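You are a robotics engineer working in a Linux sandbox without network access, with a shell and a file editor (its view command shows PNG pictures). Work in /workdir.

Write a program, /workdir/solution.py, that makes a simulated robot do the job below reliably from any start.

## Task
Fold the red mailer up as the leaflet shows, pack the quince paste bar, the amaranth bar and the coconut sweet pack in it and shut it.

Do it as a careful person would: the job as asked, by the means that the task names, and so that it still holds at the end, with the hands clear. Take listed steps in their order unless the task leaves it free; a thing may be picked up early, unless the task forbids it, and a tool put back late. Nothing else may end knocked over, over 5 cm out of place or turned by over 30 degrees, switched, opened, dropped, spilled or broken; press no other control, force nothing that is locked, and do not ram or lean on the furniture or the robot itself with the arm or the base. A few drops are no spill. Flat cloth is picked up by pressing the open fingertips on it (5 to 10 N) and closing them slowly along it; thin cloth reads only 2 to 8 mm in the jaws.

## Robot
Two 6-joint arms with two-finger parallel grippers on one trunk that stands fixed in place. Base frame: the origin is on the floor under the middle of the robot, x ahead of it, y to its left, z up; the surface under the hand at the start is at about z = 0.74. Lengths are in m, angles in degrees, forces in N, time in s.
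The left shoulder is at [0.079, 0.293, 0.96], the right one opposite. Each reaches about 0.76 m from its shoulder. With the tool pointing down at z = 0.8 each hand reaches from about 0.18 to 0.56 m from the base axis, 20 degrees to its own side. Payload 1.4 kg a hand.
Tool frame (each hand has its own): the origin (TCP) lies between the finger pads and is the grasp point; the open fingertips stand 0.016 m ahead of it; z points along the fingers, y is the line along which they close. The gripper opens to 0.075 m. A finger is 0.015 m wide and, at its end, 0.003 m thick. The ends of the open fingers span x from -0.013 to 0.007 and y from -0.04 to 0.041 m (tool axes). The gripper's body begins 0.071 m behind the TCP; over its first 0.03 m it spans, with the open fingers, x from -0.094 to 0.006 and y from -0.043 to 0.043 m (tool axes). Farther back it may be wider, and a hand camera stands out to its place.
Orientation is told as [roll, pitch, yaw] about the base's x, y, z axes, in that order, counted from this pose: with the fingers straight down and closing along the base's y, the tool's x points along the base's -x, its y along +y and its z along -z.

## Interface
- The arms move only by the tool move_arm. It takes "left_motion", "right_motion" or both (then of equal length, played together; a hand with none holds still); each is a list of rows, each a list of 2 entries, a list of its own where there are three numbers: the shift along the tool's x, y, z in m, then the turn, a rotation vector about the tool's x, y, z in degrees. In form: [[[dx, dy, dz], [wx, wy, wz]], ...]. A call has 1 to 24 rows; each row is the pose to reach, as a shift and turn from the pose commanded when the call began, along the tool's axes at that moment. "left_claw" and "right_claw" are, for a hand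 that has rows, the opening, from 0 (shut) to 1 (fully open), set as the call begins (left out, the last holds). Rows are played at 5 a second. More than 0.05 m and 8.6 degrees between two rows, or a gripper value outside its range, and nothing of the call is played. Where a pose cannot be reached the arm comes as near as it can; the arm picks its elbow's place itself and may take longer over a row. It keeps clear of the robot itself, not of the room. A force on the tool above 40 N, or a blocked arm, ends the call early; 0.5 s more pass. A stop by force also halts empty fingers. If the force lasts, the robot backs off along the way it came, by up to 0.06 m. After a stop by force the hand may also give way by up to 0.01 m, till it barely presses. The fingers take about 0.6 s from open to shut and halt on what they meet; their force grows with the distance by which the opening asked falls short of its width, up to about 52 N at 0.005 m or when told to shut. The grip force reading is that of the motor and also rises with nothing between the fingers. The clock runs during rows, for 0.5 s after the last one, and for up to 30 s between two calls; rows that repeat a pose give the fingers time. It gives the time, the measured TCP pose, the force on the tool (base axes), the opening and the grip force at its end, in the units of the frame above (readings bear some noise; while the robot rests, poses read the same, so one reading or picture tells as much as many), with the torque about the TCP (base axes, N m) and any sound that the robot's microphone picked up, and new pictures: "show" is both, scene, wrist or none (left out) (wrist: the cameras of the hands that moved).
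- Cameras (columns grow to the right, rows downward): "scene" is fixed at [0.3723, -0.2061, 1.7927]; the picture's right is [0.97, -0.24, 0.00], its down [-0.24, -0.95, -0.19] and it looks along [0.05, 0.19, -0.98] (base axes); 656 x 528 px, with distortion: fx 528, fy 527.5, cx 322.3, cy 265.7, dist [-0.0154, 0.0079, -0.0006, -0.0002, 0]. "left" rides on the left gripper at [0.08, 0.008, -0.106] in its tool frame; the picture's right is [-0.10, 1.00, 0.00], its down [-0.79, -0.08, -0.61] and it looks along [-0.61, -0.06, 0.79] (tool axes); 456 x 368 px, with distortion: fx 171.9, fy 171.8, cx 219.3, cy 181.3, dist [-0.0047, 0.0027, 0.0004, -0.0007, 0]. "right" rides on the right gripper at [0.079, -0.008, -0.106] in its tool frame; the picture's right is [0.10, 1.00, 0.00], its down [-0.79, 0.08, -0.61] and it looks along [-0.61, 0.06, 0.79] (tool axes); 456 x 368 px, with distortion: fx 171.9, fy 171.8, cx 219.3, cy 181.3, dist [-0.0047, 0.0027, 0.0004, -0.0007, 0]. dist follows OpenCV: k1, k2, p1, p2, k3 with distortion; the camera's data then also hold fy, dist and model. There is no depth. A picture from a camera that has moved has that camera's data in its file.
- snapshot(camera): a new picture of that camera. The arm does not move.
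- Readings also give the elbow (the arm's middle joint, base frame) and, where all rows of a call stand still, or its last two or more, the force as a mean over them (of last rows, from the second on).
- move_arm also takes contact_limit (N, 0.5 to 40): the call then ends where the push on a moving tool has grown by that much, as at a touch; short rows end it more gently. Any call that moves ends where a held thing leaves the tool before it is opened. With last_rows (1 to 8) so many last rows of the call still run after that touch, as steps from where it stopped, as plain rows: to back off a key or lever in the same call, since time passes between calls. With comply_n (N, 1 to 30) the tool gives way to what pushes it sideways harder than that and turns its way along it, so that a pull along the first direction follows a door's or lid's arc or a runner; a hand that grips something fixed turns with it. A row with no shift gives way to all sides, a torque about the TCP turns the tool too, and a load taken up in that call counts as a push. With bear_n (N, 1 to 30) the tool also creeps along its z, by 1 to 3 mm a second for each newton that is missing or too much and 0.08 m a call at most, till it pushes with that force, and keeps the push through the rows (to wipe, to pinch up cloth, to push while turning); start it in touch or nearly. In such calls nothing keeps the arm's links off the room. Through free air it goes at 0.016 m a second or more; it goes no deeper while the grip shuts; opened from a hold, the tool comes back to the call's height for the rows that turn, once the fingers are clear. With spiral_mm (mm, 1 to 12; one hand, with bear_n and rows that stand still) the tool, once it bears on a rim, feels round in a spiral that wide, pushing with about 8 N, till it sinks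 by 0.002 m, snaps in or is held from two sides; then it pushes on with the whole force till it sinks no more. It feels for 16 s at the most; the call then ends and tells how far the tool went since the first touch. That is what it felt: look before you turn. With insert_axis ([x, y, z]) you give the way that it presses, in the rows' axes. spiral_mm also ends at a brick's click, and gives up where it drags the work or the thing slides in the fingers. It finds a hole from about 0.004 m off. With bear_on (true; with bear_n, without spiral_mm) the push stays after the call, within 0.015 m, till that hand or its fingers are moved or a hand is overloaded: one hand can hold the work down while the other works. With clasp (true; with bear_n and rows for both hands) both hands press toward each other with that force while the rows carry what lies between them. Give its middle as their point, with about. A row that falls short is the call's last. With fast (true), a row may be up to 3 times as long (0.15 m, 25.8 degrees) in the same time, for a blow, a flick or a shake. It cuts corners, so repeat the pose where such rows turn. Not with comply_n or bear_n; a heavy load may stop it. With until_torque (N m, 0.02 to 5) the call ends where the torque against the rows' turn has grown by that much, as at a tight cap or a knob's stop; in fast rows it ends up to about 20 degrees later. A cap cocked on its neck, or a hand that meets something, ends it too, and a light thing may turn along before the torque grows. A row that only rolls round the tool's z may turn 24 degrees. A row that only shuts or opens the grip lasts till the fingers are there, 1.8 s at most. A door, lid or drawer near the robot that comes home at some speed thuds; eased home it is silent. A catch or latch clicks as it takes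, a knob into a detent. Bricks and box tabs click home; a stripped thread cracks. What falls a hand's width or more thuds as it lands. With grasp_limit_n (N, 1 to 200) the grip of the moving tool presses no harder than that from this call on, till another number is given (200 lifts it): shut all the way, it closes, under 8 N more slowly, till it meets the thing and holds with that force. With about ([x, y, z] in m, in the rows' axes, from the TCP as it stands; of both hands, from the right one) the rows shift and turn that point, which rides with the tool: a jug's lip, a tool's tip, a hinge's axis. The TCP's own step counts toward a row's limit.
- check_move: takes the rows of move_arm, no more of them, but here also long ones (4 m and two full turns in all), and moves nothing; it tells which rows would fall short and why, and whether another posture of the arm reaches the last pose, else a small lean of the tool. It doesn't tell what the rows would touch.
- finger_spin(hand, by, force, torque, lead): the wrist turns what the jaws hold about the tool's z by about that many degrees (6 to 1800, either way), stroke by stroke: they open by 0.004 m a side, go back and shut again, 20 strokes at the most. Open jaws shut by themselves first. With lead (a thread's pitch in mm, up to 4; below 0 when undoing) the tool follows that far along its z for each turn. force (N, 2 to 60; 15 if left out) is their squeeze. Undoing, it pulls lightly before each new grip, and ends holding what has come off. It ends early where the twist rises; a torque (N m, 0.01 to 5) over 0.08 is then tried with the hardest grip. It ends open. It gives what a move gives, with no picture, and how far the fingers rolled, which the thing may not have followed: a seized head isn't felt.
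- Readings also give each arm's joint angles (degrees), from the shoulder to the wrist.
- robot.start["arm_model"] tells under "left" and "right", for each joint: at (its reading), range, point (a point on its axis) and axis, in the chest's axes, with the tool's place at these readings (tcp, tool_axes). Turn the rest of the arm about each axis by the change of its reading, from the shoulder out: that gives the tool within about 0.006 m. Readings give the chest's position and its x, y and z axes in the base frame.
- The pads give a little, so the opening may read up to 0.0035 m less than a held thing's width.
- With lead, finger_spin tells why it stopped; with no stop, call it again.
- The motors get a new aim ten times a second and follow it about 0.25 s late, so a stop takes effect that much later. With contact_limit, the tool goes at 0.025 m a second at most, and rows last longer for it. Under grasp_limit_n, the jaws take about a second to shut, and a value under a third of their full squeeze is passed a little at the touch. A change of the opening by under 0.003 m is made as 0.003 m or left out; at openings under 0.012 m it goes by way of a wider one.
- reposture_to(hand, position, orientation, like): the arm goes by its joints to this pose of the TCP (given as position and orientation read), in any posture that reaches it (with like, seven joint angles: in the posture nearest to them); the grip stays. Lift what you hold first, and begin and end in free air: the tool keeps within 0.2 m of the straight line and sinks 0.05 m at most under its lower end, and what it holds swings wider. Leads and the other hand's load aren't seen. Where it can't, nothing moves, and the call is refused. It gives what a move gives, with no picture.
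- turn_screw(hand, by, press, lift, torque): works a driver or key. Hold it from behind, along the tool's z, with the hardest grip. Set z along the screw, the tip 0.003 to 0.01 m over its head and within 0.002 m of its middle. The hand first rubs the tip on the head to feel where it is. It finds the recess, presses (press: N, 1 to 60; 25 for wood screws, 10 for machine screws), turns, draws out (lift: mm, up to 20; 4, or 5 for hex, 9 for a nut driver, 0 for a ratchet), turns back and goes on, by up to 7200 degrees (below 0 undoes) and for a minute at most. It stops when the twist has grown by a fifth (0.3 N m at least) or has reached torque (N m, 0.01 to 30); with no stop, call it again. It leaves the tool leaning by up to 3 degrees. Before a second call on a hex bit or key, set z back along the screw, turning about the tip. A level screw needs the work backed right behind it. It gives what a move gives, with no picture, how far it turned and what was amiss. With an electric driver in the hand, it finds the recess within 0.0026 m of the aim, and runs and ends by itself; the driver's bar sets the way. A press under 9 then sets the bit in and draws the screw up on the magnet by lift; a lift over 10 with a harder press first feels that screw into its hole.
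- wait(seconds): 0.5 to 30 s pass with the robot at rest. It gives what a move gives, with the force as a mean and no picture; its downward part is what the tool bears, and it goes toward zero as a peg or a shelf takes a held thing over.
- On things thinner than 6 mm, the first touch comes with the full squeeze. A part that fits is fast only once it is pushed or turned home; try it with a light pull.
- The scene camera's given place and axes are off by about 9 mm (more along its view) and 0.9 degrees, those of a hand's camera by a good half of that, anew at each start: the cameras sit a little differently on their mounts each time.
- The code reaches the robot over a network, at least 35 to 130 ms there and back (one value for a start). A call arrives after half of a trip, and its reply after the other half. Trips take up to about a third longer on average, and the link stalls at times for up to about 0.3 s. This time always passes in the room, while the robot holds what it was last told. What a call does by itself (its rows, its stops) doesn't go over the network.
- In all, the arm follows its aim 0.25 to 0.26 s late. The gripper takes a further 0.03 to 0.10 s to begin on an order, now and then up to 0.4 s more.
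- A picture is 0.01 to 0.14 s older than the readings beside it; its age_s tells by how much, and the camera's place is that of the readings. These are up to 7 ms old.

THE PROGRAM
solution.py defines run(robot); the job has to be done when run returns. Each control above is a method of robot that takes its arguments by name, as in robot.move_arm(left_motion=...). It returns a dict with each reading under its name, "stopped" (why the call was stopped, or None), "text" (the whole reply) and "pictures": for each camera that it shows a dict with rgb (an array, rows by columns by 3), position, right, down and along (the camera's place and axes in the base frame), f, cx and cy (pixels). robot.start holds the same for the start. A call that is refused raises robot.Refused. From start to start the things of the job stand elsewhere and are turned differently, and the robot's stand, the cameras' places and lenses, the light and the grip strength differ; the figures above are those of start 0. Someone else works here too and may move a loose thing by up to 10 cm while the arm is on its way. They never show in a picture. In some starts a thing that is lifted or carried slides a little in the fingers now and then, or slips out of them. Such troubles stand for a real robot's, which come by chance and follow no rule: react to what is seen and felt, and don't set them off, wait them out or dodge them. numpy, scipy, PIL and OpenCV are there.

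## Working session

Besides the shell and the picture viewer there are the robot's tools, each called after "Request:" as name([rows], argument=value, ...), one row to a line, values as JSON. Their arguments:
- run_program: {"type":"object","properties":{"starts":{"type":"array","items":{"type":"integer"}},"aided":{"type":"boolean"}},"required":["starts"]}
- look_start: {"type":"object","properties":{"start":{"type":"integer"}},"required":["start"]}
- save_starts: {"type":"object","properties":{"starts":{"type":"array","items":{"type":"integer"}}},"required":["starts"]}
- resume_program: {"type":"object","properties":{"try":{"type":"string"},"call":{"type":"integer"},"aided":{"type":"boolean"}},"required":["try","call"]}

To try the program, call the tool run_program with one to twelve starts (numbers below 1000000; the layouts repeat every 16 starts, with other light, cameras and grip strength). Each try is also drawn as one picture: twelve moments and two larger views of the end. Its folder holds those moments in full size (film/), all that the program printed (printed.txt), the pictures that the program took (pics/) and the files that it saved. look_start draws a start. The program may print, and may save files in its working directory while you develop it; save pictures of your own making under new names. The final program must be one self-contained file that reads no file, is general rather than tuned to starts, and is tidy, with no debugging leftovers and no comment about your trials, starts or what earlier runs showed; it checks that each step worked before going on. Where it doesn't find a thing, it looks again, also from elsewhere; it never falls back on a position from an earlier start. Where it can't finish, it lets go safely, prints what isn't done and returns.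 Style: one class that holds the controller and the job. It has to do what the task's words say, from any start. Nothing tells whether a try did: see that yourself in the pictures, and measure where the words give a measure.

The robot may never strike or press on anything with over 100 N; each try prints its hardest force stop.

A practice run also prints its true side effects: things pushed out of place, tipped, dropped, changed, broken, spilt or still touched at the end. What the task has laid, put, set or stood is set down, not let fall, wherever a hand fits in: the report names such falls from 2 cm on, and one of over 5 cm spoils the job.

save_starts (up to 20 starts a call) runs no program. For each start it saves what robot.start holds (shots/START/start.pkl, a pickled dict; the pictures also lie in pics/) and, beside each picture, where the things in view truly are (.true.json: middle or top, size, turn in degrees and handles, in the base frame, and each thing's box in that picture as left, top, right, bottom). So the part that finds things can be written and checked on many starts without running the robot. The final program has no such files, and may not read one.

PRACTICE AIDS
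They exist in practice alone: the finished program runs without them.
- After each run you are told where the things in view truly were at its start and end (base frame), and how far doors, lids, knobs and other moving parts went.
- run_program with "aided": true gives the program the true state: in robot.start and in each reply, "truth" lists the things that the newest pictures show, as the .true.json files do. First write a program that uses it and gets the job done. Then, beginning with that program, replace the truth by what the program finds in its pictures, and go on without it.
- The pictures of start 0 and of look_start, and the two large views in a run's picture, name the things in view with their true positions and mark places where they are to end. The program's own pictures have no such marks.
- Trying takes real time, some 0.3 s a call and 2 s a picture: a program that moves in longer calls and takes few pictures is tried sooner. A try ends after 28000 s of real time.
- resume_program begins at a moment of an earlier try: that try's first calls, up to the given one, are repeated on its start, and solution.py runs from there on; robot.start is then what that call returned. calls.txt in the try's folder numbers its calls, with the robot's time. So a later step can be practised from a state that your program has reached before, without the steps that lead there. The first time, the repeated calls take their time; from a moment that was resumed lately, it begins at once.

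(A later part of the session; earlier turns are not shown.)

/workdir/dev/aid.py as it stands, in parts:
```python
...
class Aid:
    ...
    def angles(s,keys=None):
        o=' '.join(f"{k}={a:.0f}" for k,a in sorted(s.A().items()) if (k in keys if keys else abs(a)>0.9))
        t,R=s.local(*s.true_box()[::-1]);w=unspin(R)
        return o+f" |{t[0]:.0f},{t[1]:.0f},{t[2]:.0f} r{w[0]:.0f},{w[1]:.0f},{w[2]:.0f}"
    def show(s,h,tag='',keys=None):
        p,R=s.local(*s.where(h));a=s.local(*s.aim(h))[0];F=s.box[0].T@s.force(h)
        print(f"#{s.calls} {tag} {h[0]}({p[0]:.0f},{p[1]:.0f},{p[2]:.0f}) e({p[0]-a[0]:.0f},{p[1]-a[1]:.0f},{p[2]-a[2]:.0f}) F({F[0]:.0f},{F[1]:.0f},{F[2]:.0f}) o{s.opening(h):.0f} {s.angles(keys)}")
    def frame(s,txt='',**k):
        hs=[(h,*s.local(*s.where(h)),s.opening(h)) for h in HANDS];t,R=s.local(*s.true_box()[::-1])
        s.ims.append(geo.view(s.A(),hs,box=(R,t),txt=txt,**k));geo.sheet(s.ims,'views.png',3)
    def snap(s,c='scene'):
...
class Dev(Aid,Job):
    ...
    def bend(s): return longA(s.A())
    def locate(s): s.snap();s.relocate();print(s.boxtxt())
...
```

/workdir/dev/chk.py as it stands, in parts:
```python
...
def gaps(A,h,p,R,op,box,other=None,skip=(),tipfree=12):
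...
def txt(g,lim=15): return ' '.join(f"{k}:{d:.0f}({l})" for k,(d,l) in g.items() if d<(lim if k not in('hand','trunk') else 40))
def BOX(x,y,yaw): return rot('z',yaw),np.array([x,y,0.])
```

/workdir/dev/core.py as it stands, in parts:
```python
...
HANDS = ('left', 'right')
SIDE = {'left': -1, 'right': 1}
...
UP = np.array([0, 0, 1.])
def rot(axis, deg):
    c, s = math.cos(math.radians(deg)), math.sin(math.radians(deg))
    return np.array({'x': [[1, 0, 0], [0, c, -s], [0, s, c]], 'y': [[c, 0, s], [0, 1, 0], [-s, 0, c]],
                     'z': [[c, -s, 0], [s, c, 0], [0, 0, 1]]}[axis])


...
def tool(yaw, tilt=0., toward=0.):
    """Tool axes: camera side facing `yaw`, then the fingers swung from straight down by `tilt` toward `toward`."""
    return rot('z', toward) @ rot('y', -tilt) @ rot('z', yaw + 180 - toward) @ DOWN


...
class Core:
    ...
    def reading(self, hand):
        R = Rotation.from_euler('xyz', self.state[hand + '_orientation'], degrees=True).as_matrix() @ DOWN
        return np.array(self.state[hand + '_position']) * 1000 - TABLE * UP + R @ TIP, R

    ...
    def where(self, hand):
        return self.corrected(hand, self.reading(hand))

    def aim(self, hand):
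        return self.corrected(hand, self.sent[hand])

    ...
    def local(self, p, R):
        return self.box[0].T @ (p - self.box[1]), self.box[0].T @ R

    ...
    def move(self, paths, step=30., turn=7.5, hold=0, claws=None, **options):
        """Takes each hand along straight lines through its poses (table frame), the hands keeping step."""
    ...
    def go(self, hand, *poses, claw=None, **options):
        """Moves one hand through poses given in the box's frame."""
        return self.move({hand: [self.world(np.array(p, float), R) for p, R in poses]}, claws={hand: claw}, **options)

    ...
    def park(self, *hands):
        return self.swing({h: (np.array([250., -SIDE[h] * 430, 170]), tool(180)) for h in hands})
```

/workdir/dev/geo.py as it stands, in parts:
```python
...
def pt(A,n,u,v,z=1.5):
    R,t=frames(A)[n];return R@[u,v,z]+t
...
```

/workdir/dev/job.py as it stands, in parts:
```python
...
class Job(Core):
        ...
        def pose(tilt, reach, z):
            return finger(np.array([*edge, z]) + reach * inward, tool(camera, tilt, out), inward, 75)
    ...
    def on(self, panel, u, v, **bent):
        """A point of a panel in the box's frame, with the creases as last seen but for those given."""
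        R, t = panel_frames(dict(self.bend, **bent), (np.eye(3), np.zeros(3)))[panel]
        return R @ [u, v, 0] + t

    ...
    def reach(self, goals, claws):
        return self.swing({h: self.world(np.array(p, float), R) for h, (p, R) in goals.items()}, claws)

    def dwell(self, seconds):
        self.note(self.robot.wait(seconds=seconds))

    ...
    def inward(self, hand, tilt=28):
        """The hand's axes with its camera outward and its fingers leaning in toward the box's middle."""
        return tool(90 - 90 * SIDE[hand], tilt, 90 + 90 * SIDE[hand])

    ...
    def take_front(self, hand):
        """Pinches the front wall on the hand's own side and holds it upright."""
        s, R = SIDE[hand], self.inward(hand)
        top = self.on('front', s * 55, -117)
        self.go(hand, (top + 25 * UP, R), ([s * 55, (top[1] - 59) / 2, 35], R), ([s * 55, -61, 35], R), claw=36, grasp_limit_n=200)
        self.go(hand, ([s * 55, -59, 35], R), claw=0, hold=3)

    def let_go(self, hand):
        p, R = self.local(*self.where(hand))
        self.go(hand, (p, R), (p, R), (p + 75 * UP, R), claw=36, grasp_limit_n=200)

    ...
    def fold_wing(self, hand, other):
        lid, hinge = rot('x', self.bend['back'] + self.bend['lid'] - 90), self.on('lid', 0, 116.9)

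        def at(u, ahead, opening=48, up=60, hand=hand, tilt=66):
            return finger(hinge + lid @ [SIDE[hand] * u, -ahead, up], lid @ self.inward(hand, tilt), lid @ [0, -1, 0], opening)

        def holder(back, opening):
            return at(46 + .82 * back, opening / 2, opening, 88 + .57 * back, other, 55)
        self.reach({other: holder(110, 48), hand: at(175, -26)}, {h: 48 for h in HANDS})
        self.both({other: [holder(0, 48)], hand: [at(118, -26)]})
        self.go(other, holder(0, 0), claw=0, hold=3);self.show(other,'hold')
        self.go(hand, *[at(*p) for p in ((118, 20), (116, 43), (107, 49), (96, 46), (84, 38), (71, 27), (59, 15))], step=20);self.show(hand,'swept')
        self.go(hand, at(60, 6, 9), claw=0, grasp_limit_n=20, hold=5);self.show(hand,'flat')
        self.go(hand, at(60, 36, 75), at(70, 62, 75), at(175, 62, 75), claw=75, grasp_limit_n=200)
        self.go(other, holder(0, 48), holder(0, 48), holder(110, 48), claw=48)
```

```bash
cd /workdir; sed -i "s/self.go(hand, at(60, 6, 9), claw=0, grasp_limit_n=20, hold=5)/self.go(hand, at(60, 6, 9), claw=0, hold=3)/" dev/job.py
cat > /tmp/t.py <<'E'
import sys;sys.path.insert(0,'/workdir/dev')
from chk import *
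A=dict(F=89,B=89,L=-10,T=8,rfe=90,rbe=90,lfe=90,lbe=90,ro=90,lo=90,rt=80,lt=80,ri=100,li=100,lw=88,rw=88)
inw=lambda s,t:tool(90-90*s,t,90+90*s)
hinge=np.array([0,59,59.4])
for x0 in (360,385,420):
  box=BOX(x0,0,-90);print('x0',x0)
  H=('right',[62,-59,38],inw(1,48),3)
  for L,s,off in ((-13,104,30),(10,100,16),(35,94,13),(60,90,10),(88,85,7)):
    p=hinge+rot('x',L)@[-45,off,s]
    g=gaps(dict(A,L=L),'left',p,inw(-1,62),0,box,H if L<40 else None);print(' B',L,txt(g),'room %.0f'%g['room'][0], '| A',txt(gaps(dict(A,L=L),*H,box,skip=['F'])) if L==35 else '')
  Bp=('left',[-10,49,62],inw(-1,28),0)
  for L,T,tilt in ((88,5,20),(79,65,35),(58,104,48),(58,114,50),(70,112,50)):
    a=dict(A,L=L,T=T);p=geo.pt(a,'T',10,231.6+33,-2)
    R=tool(30,tilt,120)
    g=gaps(a,'right',p,R,0,box,Bp);print(' A',L,T,p.round(),txt(g),'room %.0f'%g['room'][0],g['room'][1],'| B',txt(gaps(a,*Bp,box)))
E
python /tmp/t.py
```

```text
x0 360
 B -13 L:5(fin-1) T:-1(fin-1) lw:9(fin-1) room 30 | A 
 B 10 L:0(fin-1) T:1(fin-1) lw:7(fin-1) room 31 | A 
 B 35 L:4(fin-1) T:5(fin-1) lw:7(fin-1) room 32 | A L:6(body) T:-0(body) rfe:-0(fin-1) ro:-0(fin+1) rt:-0(fin-1) ri:0(fin-1) rw:-0(fin-1)
 B 60 L:4(fin-1) T:11(fin-1) lw:11(fin-1) room 33 | A 
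 B 88 L:5(fin-1) room 34 | A 
 A 88 5 [ 10. -88.  68.] trunk:2(body) T:13(fin+1) room 52 [ 65  20 123  20 101 -56] | B B:10(fin+1) L:8(fin+1)
 A 79 65 [ 10. -75.  59.] trunk:0(body) T:9(fin-1) room 39 [ 68  19 136  -5 110 -58] | B B:10(fin+1) L:7(fin+1)
 A 58 104 [ 10. -50.  92.] trunk:0(body) T:7(fin-1) room 32 [ 67  16 143 -21 116 -63] | B B:10(fin+1) L:0(fin-1)
 A 58 114 [ 10. -45.  90.] trunk:0(body) T:5(fin-1) room 31 [ 66  17 144 -26 117 -65] | B B:10(fin+1) L:0(fin-1)
 A 70 112 [ 10. -50.  67.] trunk:0(body) F:12(fin+1) L:14(fin-1) T:4(fin-1) room 29 [ 67  23 146 -32 118 -64] | B B:10(fin+1) L:4(fin-1)
x0 385
 B -13 L:5(fin-1) T:-1(fin-1) lw:9(fin-1) room 29 | A 
 B 10 L:0(fin-1) T:1(fin-1) lw:7(fin-1) room 30 | A 
 B 35 L:4(fin-1) T:5(fin-1) lw:7(fin-1) room 31 | A L:6(body) T:-0(body) rfe:-0(fin-1) ro:-0(fin+1) rt:-0(fin-1) ri:0(fin-1) rw:-0(fin-1)
 B 60 L:4(fin-1) T:11(fin-1) lw:11(fin-1) room 32 | A 
 B 88 L:5(fin-1) room 33 | A 
 A 88 5 [ 10. -88.  68.] trunk:20(body) T:13(fin+1) room 55 [ 61  22 120  20 100 -60] | B B:10(fin+1) L:8(fin+1)
 A 79 65 [ 10. -75.  59.] trunk:10(body) T:9(fin-1) room 41 [ 63  21 134  -5 108 -62] | B B:10(fin+1) L:7(fin+1)
 A 58 104 [ 10. -50.  92.] trunk:20(body) T:7(fin-1) room 34 [ 62  17 141 -22 113 -67] | B B:10(fin+1) L:0(fin-1)
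 A 58 114 [ 10. -45.  90.] trunk:18(wrist) T:5(fin-1) room 33 [ 62  19 142 -27 114 -68] | B B:10(fin+1) L:0(fin-1)
 A 70 112 [ 10. -50.  67.] trunk:0(wrist) F:12(fin+1) L:14(fin-1) T:4(fin-1) room 32 [ 63  24 143 -33 114 -68] | B B:10(fin+1) L:4(fin-1)
x0 420
 B -13 L:5(fin-1) T:-1(fin-1) lw:9(fin-1) room 29 | A 
 B 10 L:0(fin-1) T:1(fin-1) lw:7(fin-1) room 30 | A 
 B 35 L:4(fin-1) T:5(fin-1) lw:7(fin-1) room 31 | A L:6(body) T:-0(body) rfe:-0(fin-1) ro:-0(fin+1) rt:-0(fin-1) ri:0(fin-1) rw:-0(fin-1)
 B 60 L:4(fin-1) T:11(fin-1) lw:11(fin-1) room 31 | A 
 B 88 L:5(fin-1) room 32 | A 
 A 88 5 [ 10. -88.  68.] T:13(fin+1) room 53 [ 56  25 116  21  99 -65] | B B:10(fin+1) L:8(fin+1)
 A 79 65 [ 10. -75.  59.] T:9(fin-1) room 45 [ 58  24 130  -5 106 -67] | B B:10(fin+1) L:7(fin+1)
 A 58 104 [ 10. -50.  92.] T:7(fin-1) room 38 [ 57  20 137 -22 109 -71] | B B:10(fin+1) L:0(fin-1)
 A 58 114 [ 10. -45.  90.] T:5(fin-1) room 37 [ 56  22 138 -27 110 -73] | B B:10(fin+1) L:0(fin-1)
 A 70 112 [ 10. -50.  67.] trunk:25(wrist) F:12(fin+1) L:14(fin-1) T:4(fin-1) room 36 [ 57  26 139 -33 110 -72] | B B:10(fin+1) L:4(fin-1)
```

```bash
cd /workdir; cat >> dev/job.py <<'E'

    def settle(self, hand, pose, within=2., most=28.):
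        """Brings a loaded hand to a pose in the box's frame, aiming beyond it by as much as the hand gives."""
        for _ in range(3):
            miss = pose[0] - self.local(*self.where(hand))[0]
            beyond = self.local(*self.aim(hand))[0] + miss - pose[0]
            if np.linalg.norm(miss) < within:
                break
            self.go(hand, (pose[0] + beyond * min(1, most / np.linalg.norm(beyond)), pose[1]), step=8)

    def shut(self, hand, other):
        s, hinge, pusher, holder = SIDE[hand], self.on('lid', 0, 116.9), self.inward(other, 62), self.inward(other)

        def behind(angle, up, off, u=45):
            return hinge + rot('x', angle) @ [-s * u, off, up], pusher

        def on_tuck(lid, tuck, tilt, give=(0, 0, 0)):
            face = self.on('tuck', s * 5, 264, lid=lid, tuck=tuck) + rot('x', lid + tuck) @ [0, 4, 0]
            return face + give, tool(90 - 60 * s, tilt, 90 + 30 * s)
        lean = min(0, self.bend['back'] + self.bend['lid'] - 90)
        self.reach({hand: ([s * 55, -70, 110], self.inward(hand)), other: behind(lean, 125, 42, 150)}, {hand: 36, other: 0})
        self.take_front(hand)
        self.go(other, behind(lean, 125, 42), behind(lean, 122, 16), behind(14, 112, 10), step=20);self.show(other,'15')
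        self.let_go(hand)
        self.go(hand, ([s * 140, -100, 130], self.inward(hand)), claw=0, step=45)
        self.go(other, *[behind(a, up, off) for a, up, off in ((30, 104, 8), (45, 98, 7), (60, 94, 6), (75, 90, 6), (88, 88, 3))], step=20);self.show(other,'down')
        self.reach({hand: on_tuck(88, 0, 20, 50 * UP)}, {hand: 0})
        self.go(hand, on_tuck(88, 5, 20), step=20);self.show(hand,'on tuck')
        self.go(other, ([-s * 45, -20, 90], pusher), ([-s * 10, 50, 90], holder), ([-s * 10, 50, 64], holder))
        self.go(other, ([-s * 10, 50, 64], holder), hold=4, bear_n=8, bear_on=True);self.show(other,'anchor')
        self.go(hand, on_tuck(85, 35, 25, (0, 2, -4)), on_tuck(79, 65, 32, (0, 8, 0)), step=10);self.show(hand,'65')
        self.go(hand, on_tuck(72, 85, 38, (0, 10, 6)), on_tuck(64, 97, 40, (0, 10, 8)), step=10);self.show(hand,'97')
        self.go(hand, on_tuck(58, 104, 40, (0, 10, 8)), on_tuck(58, 114, 40, (0, 10, 8)), step=10);self.show(hand,'114')
        self.settle(hand, on_tuck(58, 114, 40));self.show(hand,'settled')
        give = self.local(*self.aim(hand))[0] - on_tuck(58, 114, 40)[0];print(give)
        self.go(hand, on_tuck(65, 114, 40, give * (1, 1, .5)), on_tuck(71, 112, 40, give * (1, 1, .3)), step=10);self.show(hand,'in')
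        self.go(hand, on_tuck(71, 112, 40, (0, -25, 8)), ([s * 5, -75, 135], on_tuck(0, 0, 20)[1]), step=15);self.show(hand,'off')
        self.go(hand, *[(self.on('lid', s * 5, 217, lid=a) + z * UP, on_tuck(0, 0, 20)[1]) for a, z in ((68, 25), (68, 4), (80, 2), (90, -1))], step=15);self.show(hand,'home')
        self.dwell(3)
        self.sent[other] = self.reading(other)
        self.move({h: [(self.aim(h)[0] + 70 * UP, self.aim(h)[1])] for h in HANDS})
E
cat > solution.py <<'E'
import sys,time
sys.path.insert(0,'/workdir/dev')
from aid import *
def run(robot):
    b=Dev(robot,F=10,T=9);sh=b.show
    K=['B','F','L','T','lw','rw'];b.show=lambda h,t='':(sh(h,t,K),b.frame(az=0,el=8,sc=1.2))
    b.shut('right','left');b.locate();print(b.calls,b.angles(K))
    b.park('left','right');b.dwell(5);b.locate();print(b.calls,b.angles(K))
E
```

```text
(no output)
```

Request:
resume_program(try="058_start12", call=195, aided=true)

```text
start 12: the program ran to its end; ended at 354 s after 25 calls; force stops 0; side effects: none; picture: runs/059_start12/film.png
truly, at the start (base frame, m): red mailer middle [0.386, 0.015, 0.741], turned -84.0 degrees; quince paste bar middle [0.333, 0.281, 0.75], turned -149.0 degrees; red mailer inside top [0.39, 0.016, 0.743], turned -84.0 degrees; amaranth bar middle [0.581, 0.278, 0.749], turned 22.0 degrees; coconut sweet pack middle [0.531, -0.208, 0.749], turned -17.0 degrees; red mailer right front ear middle [0.314, -0.115, 0.741], turned to -0.0 degrees (shut 90.0, open 0.0); red mailer right outer wall middle [0.401, -0.112, 0.741], turned to -0.0 degrees (shut 90.0, open 0.0); red mailer right wall top middle [0.404, -0.144, 0.741], turned to 0.0 degrees (shut 90.0, open 0.0); red mailer right inner wall middle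 [0.408, -0.175, 0.741], turned to 0.0 degrees (shut 90.0, open 0.0); red mailer front wall middle [0.299, 0.005, 0.741], turned to 0.0 degrees (shut 90.0, open 0.0); red mailer right back ear middle [0.486, -0.096, 0.741], turned to 0.0 degrees (shut 90.0, open 0.0); red mailer left front ear middle [0.287, 0.126, 0.741], turned to -0.0 degrees (shut 90.0, open 0.0); red mailer left inner wall middle [0.365, 0.206, 0.741], turned to 0.0 degrees (shut 90.0, open 0.0); red mailer left wall top middle [0.369, 0.174, 0.741], turned to 0.0 degrees (shut 90.0, open 0.0); red mailer left outer wall middle [0.372, 0.142, 0.741], turned to -0.0 degrees (shut 90.0, open 0.0); red mailer back wall middle [0.474, 0.025, 0.741], turned to -0.0 degrees (shut 90.0, open 0.0)
truly, at the end (base frame, m): red mailer middle [0.402, -0.216, 0.741], turned -106.0 degrees; quince paste bar middle [0.333, 0.28, 0.75], turned -149.0 degrees; red mailer inside top [0.406, -0.217, 0.743], turned -106.0 degrees; amaranth bar middle [0.581, 0.278, 0.749], turned 22.0 degrees; coconut sweet pack middle [0.558, -0.218, 0.749], turned -44.0 degrees; red mailer right lid wing middle [0.411, -0.313, 0.857], turned to 78.8 degrees (shut 90.0, open 0.0); red mailer right wall top middle [0.376, -0.307, 0.8], turned to 80.6 degrees (shut 90.0, open 0.0); red mailer right outer wall middle [0.375, -0.31, 0.771], turned to 89.6 degrees (shut 90.0, open 0.0); red mailer right inner wall middle [0.377, -0.303, 0.772], turned to 98.6 degrees (shut 90.0, open 0.0); red mailer right back ear middle [0.407, -0.316, 0.769], turned to 89.5 degrees (shut 90.0, open 0.0); red mailer tuck flap middle [0.448, -0.229, 0.939], turned to 9.8 degrees (shut 90.0, open 0.0); red mailer front wall middle [0.345, -0.199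, 0.77], turned to 90.2 degrees (shut 90.0, open 0.0); red mailer lid middle [0.456, -0.231, 0.857], turned to 2.0 degrees (shut 90.0, open 0.0); red mailer back wall middle [0.458, -0.232, 0.771], turned to 90.5 degrees (shut 90.0, open 0.0); red mailer left lid wing middle [0.461, -0.136, 0.857], turned to 75.2 degrees (shut 90.0, open 0.0); red mailer left wall top middle [0.428, -0.124, 0.8], turned to 81.0 degrees (shut 90.0, open 0.0)
truly, parts that move: red mailer right front ear turns from 90 (shut) to 0 (open) degrees: -0 at the start, -0 to -0 on the way, -0 at the end; red mailer right outer wall turns from 90 (shut) to 0 (open) degrees: -0 at the start, -0 to 89.6 on the way, 89.6 at the end; red mailer right wall top turns from 90 (shut) to 0 (open) degrees: 0 at the start, 0 to 80.6 on the way, 80.6 at the end; red mailer right inner wall turns from 90 (shut) to 0 (open) degrees: 0 at the start, 0 to 98.6 on the way, 98.6 at the end; red mailer front wall turns from 90 (shut) to 0 (open) degrees: 0 at the start, 0 to 90.2 on the way, 90.2 at the end; red mailer right back ear turns from 90 (shut) to 0 (open) degrees: 0 at the start, 0 to 89.5 on the way, 89.5 at the end; red mailer left front ear turns from 90 (shut) to 0 (open) degrees: -0 at the start, -0 to -0 on the way, -0 at the end; red mailer left inner wall turns from 90 (shut) to 0 (open) degrees: 0 at the start, 0 to 98.3 on the way, 98.2 at the end
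#5 15 l(-45,48,172) e(0,6,1) F(-1,7,0) o0 B=91 F=90 L=6 T=10 lw=82 rw=89 |-1,-4,1 r0,0,0
#8 down l(-44,-30,66) e(1,-2,1) F(-1,0,2) o0 B=91 F=90 L=0 T=10 lw=81 rw=89 |18,-72,-0 r0,0,27
#10 on tuck r(7,-92,63) e(2,-2,1) F(1,-1,1) o0 B=91 F=90 L=-0 T=10 lw=81 rw=89 |19,-73,0 r-0,-0,28
#12 anchor l(-1,47,51) e(9,-3,-13) F(-1,-1,1) o0 B=91 F=90 L=-1 T=10 lw=81 rw=89 |25,-69,0 r0,-0,26
#13 65 r(6,-72,55) e(1,-3,0) F(-2,0,-1) o0 B=91 F=90 L=-1 T=10 lw=81 rw=89 |25,-69,0 r0,-0,26
#14 97 r(7,-52,86) e(2,-2,0) F(-4,0,-3) o0 B=91 F=90 L=-1 T=10 lw=81 rw=89 |25,-69,-0 r0,-0,26
#15 114 r(7,-41,96) e(2,-2,1) F(2,-1,1) o0 B=91 F=90 L=-1 T=10 lw=81 rw=89 |25,-69,0 r0,-0,26
#16 settled r(5,-48,87) e(2,-2,1) F(-1,0,1) o0 B=91 F=90 L=-1 T=10 lw=81 rw=89 |25,-69,0 r0,-0,26
[-1.9  2.1 -1.1]
#17 in r(5,-53,62) e(1,-2,1) F(1,0,-0) o0 B=91 F=90 L=-1 T=10 lw=81 rw=89 |25,-69,0 r-0,-0,26
#18 off r(6,-77,137) e(1,-2,2) F(2,-1,-1) o0 B=91 F=90 L=-1 T=10 lw=81 rw=89 |25,-69,0 r0,0,26
#19 home r(-13,-35,67) e(-18,7,10) F(2,-1,2) o0 B=91 F=90 L=7 T=10 lw=75 rw=89 |16,-74,13 r-6,-5,17
box 310,-16 yaw -75.6
22 B=91 F=90 L=3 T=10 lw=75 rw=89 |0,0,1 r-0,-0,-0
box 402,-216 yaw -106.0
25 B=90 F=90 L=2 T=10 lw=75 rw=79 |0,0,0 r0,-0,0
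```

```bash
cd /workdir; python - <<'E'
s=open('dev/job.py').read()
s=s[:s.index("    def shut(self")]+'''    def shut(self, hand, other):
        s, holder = SIDE[hand], self.inward(other)
        slant = tool(90 - 60 * s, 38, 90 + 30 * s)

        def on_tuck(lid, tuck, give=(0, 0), reach=34):
            """The fingers' pose on the tuck flap's outer face, or with their underside across its edge."""
            turn = rot('x', max(lid + tuck, 62))
            edge = self.on('tuck', s * 22, 284, lid=lid + 90 - self.bend['back'], tuck=tuck)
            return edge + turn @ [0, 4.5, reach - 52.4] + (0, *give), slant
        lean = self.bend['back'] + self.bend['lid'] - 90
        self.reach({hand: on_tuck(lean, self.bend['tuck'], (0, 40)), other: ([-s * 190, 30, 130], holder)}, {hand: 0, other: 0})
        self.go(hand, on_tuck(lean, self.bend['tuck'], (4, 2)), on_tuck(lean + 8, 14, (-6, -8)), step=10);self.show(hand,'press')
        self.go(hand, on_tuck(0, 30, (-8, -10)), on_tuck(0, 50, (-6, -8)), step=10);self.show(hand,'50')
        self.go(hand, on_tuck(0, 70, (-5, -8)), on_tuck(0, 90, (-5, -8)), step=10);self.show(hand,'90')
        self.go(hand, on_tuck(15, 76, (-3, -5)), on_tuck(30, 64, (-2, -3)), step=15);self.show(hand,'30')
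        self.go(hand, on_tuck(45, 58, (-2, -2)), on_tuck(60, 56, (-2, -2)), step=15);self.show(hand,'60')
        self.go(other, ([-s * 10, 50, 100], holder), ([-s * 10, 50, 68], holder))
        self.go(other, ([-s * 10, 50, 68], holder), hold=4, bear_n=8, bear_on=True);self.show(other,'anchor')
        self.go(hand, on_tuck(58, 75, (3, 0)), on_tuck(57, 95, (8, 3)), step=10);self.show(hand,'95')
        self.go(hand, on_tuck(57, 114, (10, 6)), step=10);self.show(hand,'114')
        self.settle(hand, on_tuck(58, 114));self.show(hand,'settled')
        give = (self.local(*self.aim(hand))[0] - on_tuck(58, 114)[0])[1:];print(give)
        self.go(hand, on_tuck(65, 114, give - (0, 3)), on_tuck(71, 112, give - (0, 5)), step=10);self.show(hand,'in')
        if self.bend['lid'] < 60: return
        self.go(hand, on_tuck(71, 112, (-25, 8)), ([s * 5, -75, 135], slant), step=15);self.show(hand,'off')
        self.go(hand, *[(self.on('lid', s * 5, 217, lid=a) + z * UP, slant) for a, z in ((68, 25), (68, 4), (80, 0), (90, -4))], step=15);self.show(hand,'home')
        self.dwell(3)
        self.sent[other] = self.reading(other)
        self.move({h: [(self.aim(h)[0] + 70 * UP, self.aim(h)[1])] for h in HANDS})
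'''
open('dev/job.py','w').write(s)
E
cat > solution.py <<'E'
import sys,time
sys.path.insert(0,'/workdir/dev')
from aid import *
def run(robot):
    b=Dev(robot,F=10,T=9);sh=b.show
    K=['F','L','T','lw','rw'];b.show=lambda h,t='':(sh(h,t,K),b.frame(az=0,el=8,sc=1.2))
    b.shut('right','left');b.locate();print(b.calls,b.angles(K))
    b.dwell(5);b.locate();print(b.calls,b.angles(K))
E
```

```text
(no output)
```

Request:
resume_program(try="058_start12", call=195, aided=true)

```text
start 12: the program ran to its end; ended at 346 s after 21 calls; force stops 0; side effects: sweets box lid is still touched; picture: runs/060_start12/film.png
truly, at the start (base frame, m): red mailer middle [0.386, 0.015, 0.741], turned -84.0 degrees; quince paste bar middle [0.333, 0.281, 0.75], turned -149.0 degrees; red mailer inside top [0.39, 0.016, 0.743], turned -84.0 degrees; amaranth bar middle [0.581, 0.278, 0.749], turned 22.0 degrees; coconut sweet pack middle [0.531, -0.208, 0.749], turned -17.0 degrees; red mailer right front ear middle [0.314, -0.115, 0.741], turned to -0.0 degrees (shut 90.0, open 0.0); red mailer right outer wall middle [0.401, -0.112, 0.741], turned to -0.0 degrees (shut 90.0, open 0.0); red mailer right wall top middle [0.404, -0.144, 0.741], turned to 0.0 degrees (shut 90.0, open 0.0); red mailer right inner wall middle [0.408, -0.175, 0.741], turned to 0.0 degrees (shut 90.0, open 0.0); red mailer front wall middle [0.299, 0.005, 0.741], turned to 0.0 degrees (shut 90.0, open 0.0); red mailer right back ear middle [0.486, -0.096, 0.741], turned to 0.0 degrees (shut 90.0, open 0.0); red mailer left front ear middle [0.287, 0.126, 0.741], turned to -0.0 degrees (shut 90.0, open 0.0); red mailer left inner wall middle [0.365, 0.206, 0.741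], turned to 0.0 degrees (shut 90.0, open 0.0); red mailer left wall top middle [0.369, 0.174, 0.741], turned to 0.0 degrees (shut 90.0, open 0.0); red mailer left outer wall middle [0.372, 0.142, 0.741], turned to -0.0 degrees (shut 90.0, open 0.0); red mailer back wall middle [0.474, 0.025, 0.741], turned to -0.0 degrees (shut 90.0, open 0.0)
truly, at the end (base frame, m): red mailer middle [0.372, -0.01, 0.741], turned -90.0 degrees; quince paste bar middle [0.333, 0.28, 0.75], turned -149.0 degrees; red mailer inside top [0.376, -0.009, 0.743], turned -90.0 degrees; amaranth bar middle [0.581, 0.278, 0.749], turned 22.0 degrees; coconut sweet pack middle [0.558, -0.218, 0.749], turned -44.0 degrees; red mailer tuck flap middle [0.308, -0.01, 0.866], turned to 22.4 degrees (shut 90.0, open 0.0); red mailer lid middle [0.382, -0.009, 0.83], turned to 56.3 degrees (shut 90.0, open 0.0); red mailer back wall middle [0.431, -0.009, 0.771], turned to 91.1 degrees (shut 90.0, open 0.0); red mailer front wall middle [0.313, -0.01, 0.77], turned to 89.8 degrees (shut 90.0, open 0.0); red mailer right lid wing middle [0.37, -0.097, 0.813], turned to 89.3 degrees (shut 90.0, open 0.0); red mailer left lid wing middle [0.368, 0.078, 0.813], turned to 88.0 degrees (shut 90.0, open 0.0); red mailer right wall top middle [0.373, -0.105, 0.8], turned to 80.6 degrees (shut 90.0, open 0.0); red mailer left wall top middle [0.371, 0.086, 0.799], turned to 93.9 degrees (shut 90.0, open 0.0); red mailer right front ear middle [0.34, -0.105, 0.769], turned to 89.5 degrees (shut 90.0, open 0.0); red mailer right inner wall middle [0.373, -0.101, 0.772], turned to 98.6 degrees (shut 90.0, open 0.0); red mailer right outer wall middle [0.373, -0.108, 0.771], turned to 89.6 degrees (shut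 90.0, open 0.0)
truly, parts that move: red mailer right front ear turns from 90 (shut) to 0 (open) degrees: -0 at the start, -0 to 89.5 on the way, 89.5 at the end; red mailer right outer wall turns from 90 (shut) to 0 (open) degrees: -0 at the start, -0 to 89.6 on the way, 89.6 at the end; red mailer right wall top turns from 90 (shut) to 0 (open) degrees: 0 at the start, 0 to 80.6 on the way, 80.6 at the end; red mailer right inner wall turns from 90 (shut) to 0 (open) degrees: 0 at the start, 0 to 98.6 on the way, 98.6 at the end; red mailer front wall turns from 90 (shut) to 0 (open) degrees: 0 at the start, 0 to 89.8 on the way, 89.8 at the end; red mailer right back ear turns from 90 (shut) to 0 (open) degrees: 0 at the start, 0 to 0 on the way, 0 at the end; red mailer left front ear turns from 90 (shut) to 0 (open) degrees: -0 at the start, -0 to -0 on the way, -0 at the end; red mailer left inner wall turns from 90 (shut) to 0 (open) degrees: 0 at the start, 0 to 98.3 on the way, 85.4 at the end
#3 press r(22,80,220) e(-0,5,8) F(-1,2,4) o0 F=89 L=-7 T=12 lw=82 rw=89 |-1,-0,-0 r0,-0,0
#4 50 r(22,45,216) e(-0,14,21) F(1,1,9) o0 F=89 L=0 T=25 lw=82 rw=89 |-1,-0,-0 r0,0,0
#5 90 r(20,26,182) e(-2,7,12) F(1,0,4) o0 F=89 L=9 T=50 lw=82 rw=89 |-1,-1,-0 r-0,-0,0
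#6 30 r(20,-28,170) e(-2,8,12) F(-2,3,4) o0 F=89 L=29 T=35 lw=82 rw=89 |-1,-1,6 r6,-0,0
#7 60 r(17,-55,131) e(-5,21,27) F(1,-1,2) o0 F=89 L=51 T=37 lw=88 rw=89 |-2,-1,1 r1,0,0
#9 anchor l(-3,50,62) e(7,-0,-6) F(-2,-1,4) o0 F=89 L=62 T=32 lw=88 rw=89 |-1,-8,0 r-0,0,-0
#10 95 r(24,-54,98) e(2,-4,1) F(2,-2,2) o0 F=89 L=71 T=28 lw=88 rw=89 |1,-4,0 r-0,0,1
#11 114 r(22,-39,98) e(0,-0,3) F(-0,-0,1) o0 F=89 L=68 T=28 lw=88 rw=89 |1,-4,0 r-0,0,1
#13 settled r(23,-50,86) e(-0,2,5) F(-3,3,0) o0 F=89 L=76 T=28 lw=88 rw=89 |1,-4,0 r-0,-0,1
[-2.9 -5.4]
#14 in r(22,-50,63) e(-0,6,10) F(2,-4,11) o0 F=90 L=87 T=21 lw=88 rw=89 |1,-4,-0 r0,-0,1
#15 off r(7,-76,136) e(2,-1,1) F(-1,1,-1) o0 F=90 L=54 T=23 lw=88 rw=89 |1,-4,0 r-0,0,1
#16 home r(4,-39,63) e(-1,4,10) F(2,-2,9) o0 F=90 L=88 T=22 lw=88 rw=89 |1,-4,0 r-0,-0,1
box 372,-10 yaw -89.4
19 F=90 L=56 T=22 lw=88 rw=89 |0,0,0 r-0,-0,-0
box 372,-10 yaw -89.4
21 F=90 L=56 T=22 lw=88 rw=89 |0,0,0 r0,-0,0
```

View /workdir/runs/060_start12/views.png

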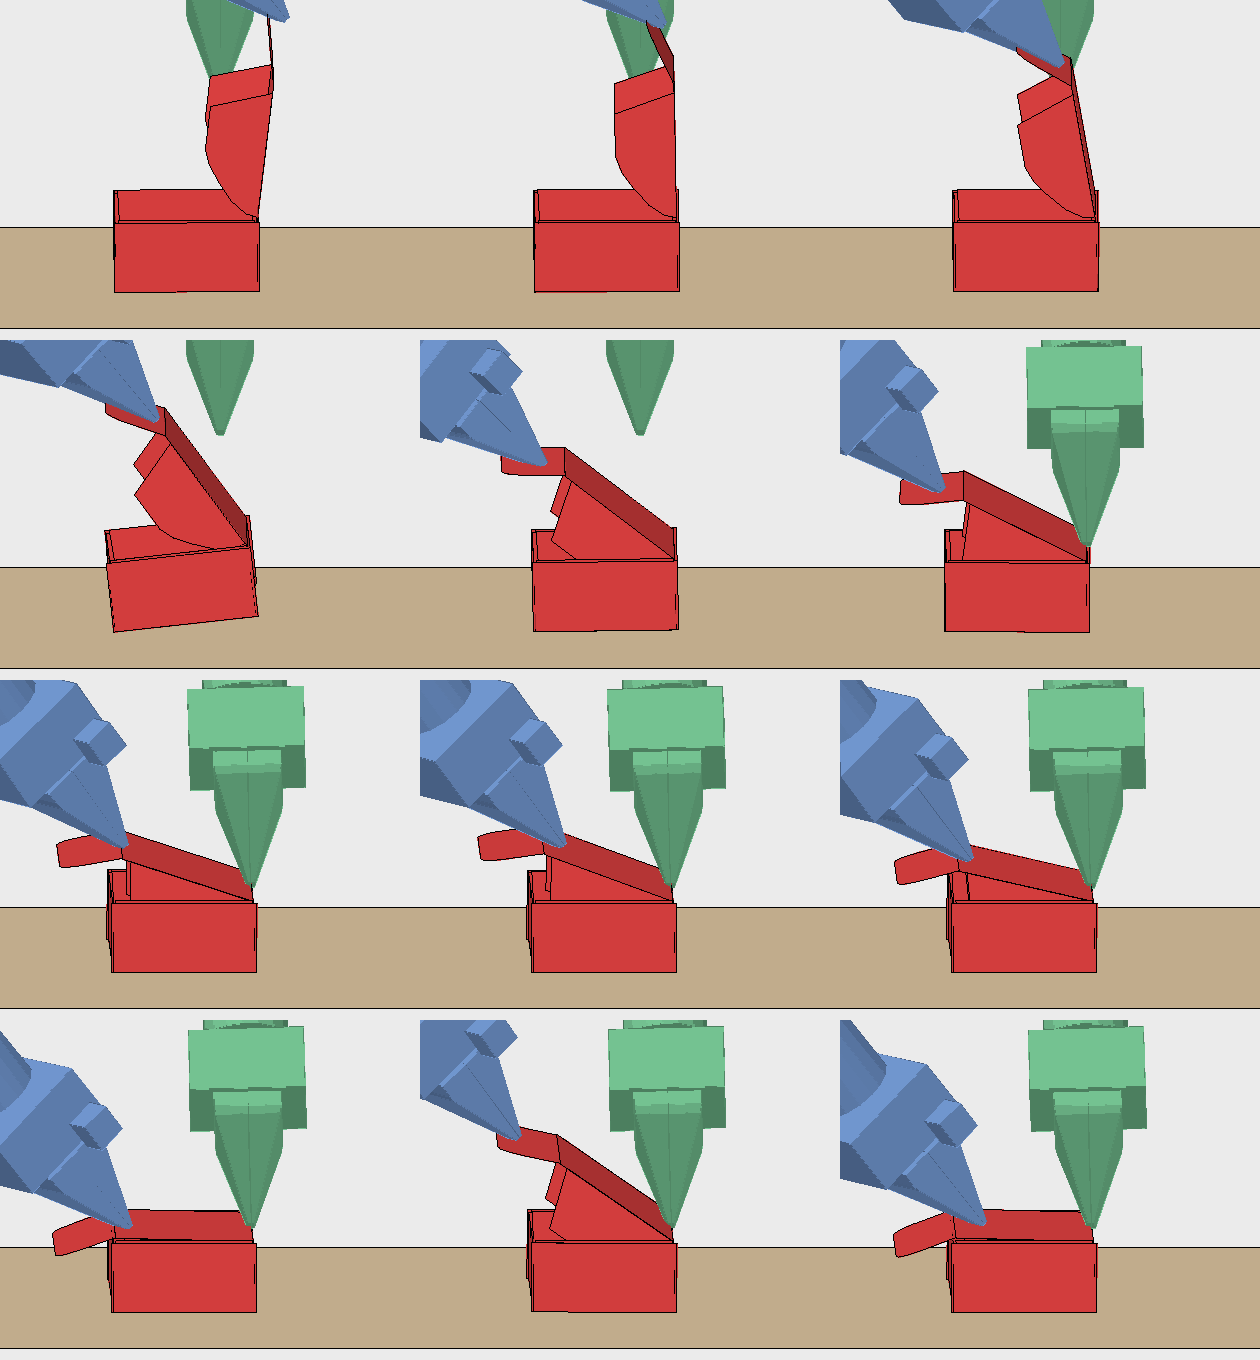

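```bash
cd /workdir; python - <<'E'
s=open('dev/job.py').read()
a=s.index("        self.go(hand, on_tuck(lean, self.bend['tuck'], (4, 2))");b=s.index("        self.go(other, ([-s * 10, 50, 100], holder)")
s=s[:a]+'''        self.go(hand, on_tuck(lean, self.bend['tuck'], (6, 2)), on_tuck(lean, 20, (-6, -12)), step=10);self.show(hand,'press')
        self.go(hand, on_tuck(lean, 35, (-10, -18)), on_tuck(lean, 55, (-8, -14)), step=10);self.show(hand,'55')
        self.go(hand, on_tuck(lean, 75, (-6, -12)), on_tuck(lean, 100, (-6, -12)), step=10);self.show(hand,'100')
        if self.bend['tuck'] < 75: return
        self.go(hand, on_tuck(0, 95, (-5, -10)), on_tuck(15, 82, (-3, -7)), on_tuck(30, 72, (-2, -5)), step=15);self.show(hand,'30')
        self.go(hand, on_tuck(45, 66, (-2, -4)), on_tuck(60, 64, (-2, -4)), step=15);self.show(hand,'60')
'''+s[b:]
s=s.replace("if self.bend['lid'] < 60: return","if self.bend['lid'] < 60 or self.bend['tuck'] < 95: return")
open('dev/job.py','w').write(s)
E
sed -i 's/b.frame(az=0,el=8,sc=1.2)/b.frame(az=0,el=0,sc=1.2,c=(0,10,115),size=(330,320))/' solution.py; sed -i "s/geo.sheet(s.ims,'views.png',3)/geo.sheet(s.ims,'views.png',4)/" dev/aid.py
```

```text
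(no output)
```

Request:
resume_program(try="058_start12", call=195, aided=true)

```text
start 12: the program ran to its end; ended at 321 s after 8 calls; force stops 0; side effects: sweets box flap is still touched; picture: runs/061_start12/film.png
truly, at the start (base frame, m): red mailer middle [0.386, 0.015, 0.741], turned -84.0 degrees; quince paste bar middle [0.333, 0.281, 0.75], turned -149.0 degrees; red mailer inside top [0.39, 0.016, 0.743], turned -84.0 degrees; amaranth bar middle [0.581, 0.278, 0.749], turned 22.0 degrees; coconut sweet pack middle [0.531, -0.208, 0.749], turned -17.0 degrees; red mailer right front ear middle [0.314, -0.115, 0.741], turned to -0.0 degrees (shut 90.0, open 0.0); red mailer right outer wall middle [0.401, -0.112, 0.741], turned to -0.0 degrees (shut 90.0, open 0.0); red mailer right wall top middle [0.404, -0.144, 0.741], turned to 0.0 degrees (shut 90.0, open 0.0); red mailer right inner wall middle [0.408, -0.175, 0.741], turned to 0.0 degrees (shut 90.0, open 0.0); red mailer front wall middle [0.299, 0.005, 0.741], turned to 0.0 degrees (shut 90.0, open 0.0); red mailer right back ear middle [0.486, -0.096, 0.741], turned to 0.0 degrees (shut 90.0, open 0.0); red mailer left front ear middle [0.287, 0.126, 0.741], turned to -0.0 degrees (shut 90.0, open 0.0); red mailer left inner wall middle [0.365, 0.206, 0.741], turned to 0.0 degrees (shut 90.0, open 0.0); red mailer left wall top middle [0.369, 0.174, 0.741], turned to 0.0 degrees (shut 90.0, open 0.0); red mailer left outer wall middle [0.372, 0.142, 0.741], turned to -0.0 degrees (shut 90.0, open 0.0); red mailer back wall middle [0.474, 0.025, 0.741], turned to -0.0 degrees (shut 90.0, open 0.0)
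truly, at the end (base frame, m): red mailer middle [0.382, -0.007, 0.741], turned -91.0 degrees; quince paste bar middle [0.333, 0.28, 0.75], turned -149.0 degrees; red mailer inside top [0.386, -0.007, 0.743], turned -91.0 degrees; amaranth bar middle [0.581, 0.278, 0.749], turned 22.0 degrees; coconut sweet pack middle [0.558, -0.218, 0.749], turned -44.0 degrees; red mailer tuck flap middle [0.425, -0.007, 0.926], turned to 66.7 degrees (shut 90.0, open 0.0); red mailer lid middle [0.444, -0.008, 0.857], turned to -4.7 degrees (shut 90.0, open 0.0); red mailer right lid wing middle [0.422, -0.095, 0.859], turned to 89.3 degrees (shut 90.0, open 0.0); red mailer left lid wing middle [0.425, 0.083, 0.859], turned to 81.5 degrees (shut 90.0, open 0.0); red mailer left wall top middle [0.384, 0.088, 0.8], turned to 81.0 degrees (shut 90.0, open 0.0); red mailer left outer wall middle [0.384, 0.092, 0.771], turned to 89.6 degrees (shut 90.0, open 0.0); red mailer left inner wall middle [0.384, 0.085, 0.772], turned to 98.2 degrees (shut 90.0, open 0.0); red mailer right wall top middle [0.381, -0.102, 0.8], turned to 80.6 degrees (shut 90.0, open 0.0); red mailer back wall middle [0.441, -0.008, 0.771], turned to 90.8 degrees (shut 90.0, open 0.0); red mailer right inner wall middle [0.381, -0.098, 0.772], turned to 98.6 degrees (shut 90.0, open 0.0); red mailer right outer wall middle [0.381, -0.105, 0.771], turned to 89.6 degrees (shut 90.0, open 0.0)
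truly, parts that move: red mailer right front ear turns from 90 (shut) to 0 (open) degrees: -0 at the start, -0 to -0 on the way, -0 at the end; red mailer right outer wall turns from 90 (shut) to 0 (open) degrees: -0 at the start, -0 to 89.6 on the way, 89.6 at the end; red mailer right wall top turns from 90 (shut) to 0 (open) degrees: 0 at the start, 0 to 80.6 on the way, 80.6 at the end; red mailer right inner wall turns from 90 (shut) to 0 (open) degrees: 0 at the start, 0 to 98.6 on the way, 98.6 at the end; red mailer front wall turns from 90 (shut) to 0 (open) degrees: 0 at the start, 0 to 89.4 on the way, 89.4 at the end; red mailer right back ear turns from 90 (shut) to 0 (open) degrees: 0 at the start, 0 to 0 on the way, 0 at the end; red mailer left front ear turns from 90 (shut) to 0 (open) degrees: -0 at the start, -0 to -0 on the way, -0 at the end; red mailer left inner wall turns from 90 (shut) to 0 (open) degrees: 0 at the start, 0 to 98.3 on the way, 98.2 at the end
#3 press r(21,99,217) e(-1,7,11) F(-1,3,4) o0 F=89 L=-12 T=11 lw=82 rw=89 |-1,-0,-0 r0,-0,0
#4 55 r(21,80,216) e(-1,19,25) F(2,2,9) o0 F=89 L=-9 T=21 lw=82 rw=89 |-1,-0,0 r0,-0,0
#5 100 r(19,57,182) e(-3,11,17) F(2,1,5) o0 F=89 L=-5 T=67 lw=82 rw=89 |-1,-0,0 r-0,0,0
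box 382,-7 yaw -90.9
6 F=89 L=-5 T=67 lw=82 rw=89 |0,0,0 r0,0,-0
box 382,-7 yaw -90.9
8 F=89 L=-5 T=67 lw=82 rw=89 |0,0,-0 r0,0,-0
```

```bash
cd /workdir; python - <<'E'
s=open('dev/job.py').read()
a=s.index("        self.go(hand, on_tuck(lean, self.bend['tuck'], (6, 2))");b=s.index("        self.go(other, ([-s * 10, 50, 100], holder)")
s=s[:a]+'''        self.go(hand, on_tuck(lean, self.bend['tuck'], (2, 0)), on_tuck(8, 62, (-4, -6)), on_tuck(30, 62, (-3, -6)), step=15);self.show(hand,'30')
        self.go(hand, on_tuck(45, 62, (-2, -5)), on_tuck(60, 62, (-2, -5)), step=15);self.show(hand,'60')
'''+s[b:]
s+='''
    def fold_tuck(self, hand):
        s, lean = SIDE[hand], self.bend['back'] + self.bend['lid'] - 90

        def at(tuck, back=0, press=0):
            R = rot('x', lean + tuck) @ self.inward(hand, 68)
            return self.on('tuck', s * 52, 250, tuck=tuck) - back * R[:, 2] - press * UP, R
        now = self.bend['tuck']
        self.reach({hand: at(now, 90)}, {hand: 40})
        self.go(hand, at(now))
        self.go(hand, at(now), claw=0, hold=3);self.show(hand,'pinch')
        self.go(hand, *[at(a, 0, 14) for a in np.linspace(now, 55, 4)]);self.show(hand,'55')
        self.go(hand, *[at(a, 0, 14) for a in np.linspace(70, 112, 4)], hold=2);self.show(hand,'top')
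        self.go(hand, at(90, 0, 10), at(70, 0, 4), at(52));self.show(hand,'back')
        self.go(hand, at(52), at(52), at(52, 90), claw=26)
'''
open('dev/job.py','w').write(s)
E
sed -i "s/    b.shut('right','left');/    b.fold_tuck('right');b.locate();print(b.calls,b.angles(K))\n    if b.bend['tuck']<38: return\n    b.shut('right','left');/" solution.py
```

```text
(no output)
```

Request:
resume_program(try="058_start12", call=195, aided=true)

```text
start 12: the program crashed; ended at 316 s after 5 calls; force stops 0; side effects: sweets box flap is still touched; picture: runs/062_start12/film.png
truly, at the start (base frame, m): red mailer middle [0.386, 0.015, 0.741], turned -84.0 degrees; quince paste bar middle [0.333, 0.281, 0.75], turned -149.0 degrees; red mailer inside top [0.39, 0.016, 0.743], turned -84.0 degrees; amaranth bar middle [0.581, 0.278, 0.749], turned 22.0 degrees; coconut sweet pack middle [0.531, -0.208, 0.749], turned -17.0 degrees; red mailer right front ear middle [0.314, -0.115, 0.741], turned to -0.0 degrees (shut 90.0, open 0.0); red mailer right outer wall middle [0.401, -0.112, 0.741], turned to -0.0 degrees (shut 90.0, open 0.0); red mailer right wall top middle [0.404, -0.144, 0.741], turned to 0.0 degrees (shut 90.0, open 0.0); red mailer right inner wall middle [0.408, -0.175, 0.741], turned to 0.0 degrees (shut 90.0, open 0.0); red mailer front wall middle [0.299, 0.005, 0.741], turned to 0.0 degrees (shut 90.0, open 0.0); red mailer right back ear middle [0.486, -0.096, 0.741], turned to 0.0 degrees (shut 90.0, open 0.0); red mailer left front ear middle [0.287, 0.126, 0.741], turned to -0.0 degrees (shut 90.0, open 0.0); red mailer left inner wall middle [0.365, 0.206, 0.741], turned to 0.0 degrees (shut 90.0, open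 0.0); red mailer left wall top middle [0.369, 0.174, 0.741], turned to 0.0 degrees (shut 90.0, open 0.0); red mailer left outer wall middle [0.372, 0.142, 0.741], turned to -0.0 degrees (shut 90.0, open 0.0); red mailer back wall middle [0.474, 0.025, 0.741], turned to -0.0 degrees (shut 90.0, open 0.0)
truly, at the end (base frame, m): red mailer middle [0.381, -0.005, 0.742], turned -91.0 degrees; quince paste bar middle [0.333, 0.28, 0.75], turned -149.0 degrees; red mailer inside top [0.385, -0.005, 0.744], turned -91.0 degrees; amaranth bar middle [0.581, 0.278, 0.749], turned 22.0 degrees; coconut sweet pack middle [0.558, -0.218, 0.749], turned -44.0 degrees; red mailer tuck flap middle [0.451, -0.006, 0.929], turned to 57.5 degrees (shut 90.0, open 0.0); red mailer right lid wing middle [0.433, -0.093, 0.862], turned to 89.3 degrees (shut 90.0, open 0.0); red mailer lid middle [0.455, -0.006, 0.855], turned to -12.6 degrees (shut 90.0, open 0.0); red mailer right wall top middle [0.38, -0.101, 0.801], turned to 80.6 degrees (shut 90.0, open 0.0); red mailer left lid wing middle [0.436, 0.084, 0.861], turned to 81.5 degrees (shut 90.0, open 0.0); red mailer back wall middle [0.44, -0.006, 0.771], turned to 89.5 degrees (shut 90.0, open 0.0); red mailer right inner wall middle [0.38, -0.097, 0.773], turned to 98.6 degrees (shut 90.0, open 0.0); red mailer right outer wall middle [0.38, -0.104, 0.771], turned to 89.6 degrees (shut 90.0, open 0.0); red mailer front wall middle [0.322, -0.004, 0.772], turned to 89.4 degrees (shut 90.0, open 0.0); red mailer left wall top middle [0.383, 0.09, 0.801], turned to 81.0 degrees (shut 90.0, open 0.0); red mailer left inner wall middle [0.382, 0.086, 0.773], turned to 98.3 degrees (shut 90.0, open 0.0)
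truly, parts that move: red mailer right front ear turns from 90 (shut) to 0 (open) degrees: -0 at the start, -0 to -0 on the way, -0 at the end; red mailer right outer wall turns from 90 (shut) to 0 (open) degrees: -0 at the start, -0 to 89.6 on the way, 89.6 at the end; red mailer right wall top turns from 90 (shut) to 0 (open) degrees: 0 at the start, 0 to 80.6 on the way, 80.6 at the end; red mailer right inner wall turns from 90 (shut) to 0 (open) degrees: 0 at the start, 0 to 98.6 on the way, 98.6 at the end; red mailer front wall turns from 90 (shut) to 0 (open) degrees: 0 at the start, 0 to 89.4 on the way, 89.4 at the end; red mailer right back ear turns from 90 (shut) to 0 (open) degrees: 0 at the start, 0 to 0 on the way, 0 at the end; red mailer left front ear turns from 90 (shut) to 0 (open) degrees: -0 at the start, -0 to -0 on the way, -0 at the end; red mailer left inner wall turns from 90 (shut) to 0 (open) degrees: 0 at the start, 0 to 98.3 on the way, 98.3 at the end
#4 pinch r(53,86,191) e(1,-1,2) F(-0,-1,0) o2 F=89 L=-12 T=7 lw=82 rw=89 |0,-2,1 r0,-0,0
#5 55 r(49,72,183) e(-3,-1,12) F(0,2,5) o2 F=89 L=-13 T=58 lw=82 rw=89 |-2,-2,1 r-1,0,0
Traceback (most recent call last):
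  File "solution.py", line 7, in run
    b.fold_tuck('right');b.locate();print(b.calls,b.angles(K))
    ~~~~~~~~~~~^^^^^^^^^
  File "/workdir/dev/job.py", line 299, in fold_tuck
    self.go(hand, *[at(a, 0, 14) for a in np.linspace(70, 112, 4)], hold=2);self.show(hand,'top')
    ~~~~~~~^^^^^^^^^^^^^^^^^^^^^^^^^^^^^^^^^^^^^^^^^^^^^^^^^^^^^^^^^^^^^^^^
  File "/workdir/dev/core.py", line 195, in go
    return self.move({hand: [self.world(np.array(p, float), R) for p, R in poses]}, claws={hand: claw}, **options)
           ~~~~~~~~~^^^^^^^^^^^^^^^^^^^^^^^^^^^^^^^^^^^^^^^^^^^^^^^^^^^^^^^^^^^^^^^^^^^^^^^^^^^^^^^^^^^^^^^^^^^^^^
  File "/workdir/dev/core.py", line 190, in move
    rows[h].append(self.solve(h, (P[i][0] + k * (P[i + 1][0] - P[i][0]), spin(k * turns[h]) @ P[i][1])))
                   ~~~~~~~~~~^^^^^^^^^^^^^^^^^^^^^^^^^^^^^^^^^^^^^^^^^^^^^^^^^^^^^^^^^^^^^^^^^^^^^^^^^^
  File "/workdir/dev/core.py", line 144, in solve
    raise Trouble(f'the {hand} hand cannot reach {p.round()} {self.joints(hand, pose)[0].round()}')
core.Trouble: the right hand cannot reach [449. -61. 161.] [ 17.  32. 151. -88.  39. -82.]
```

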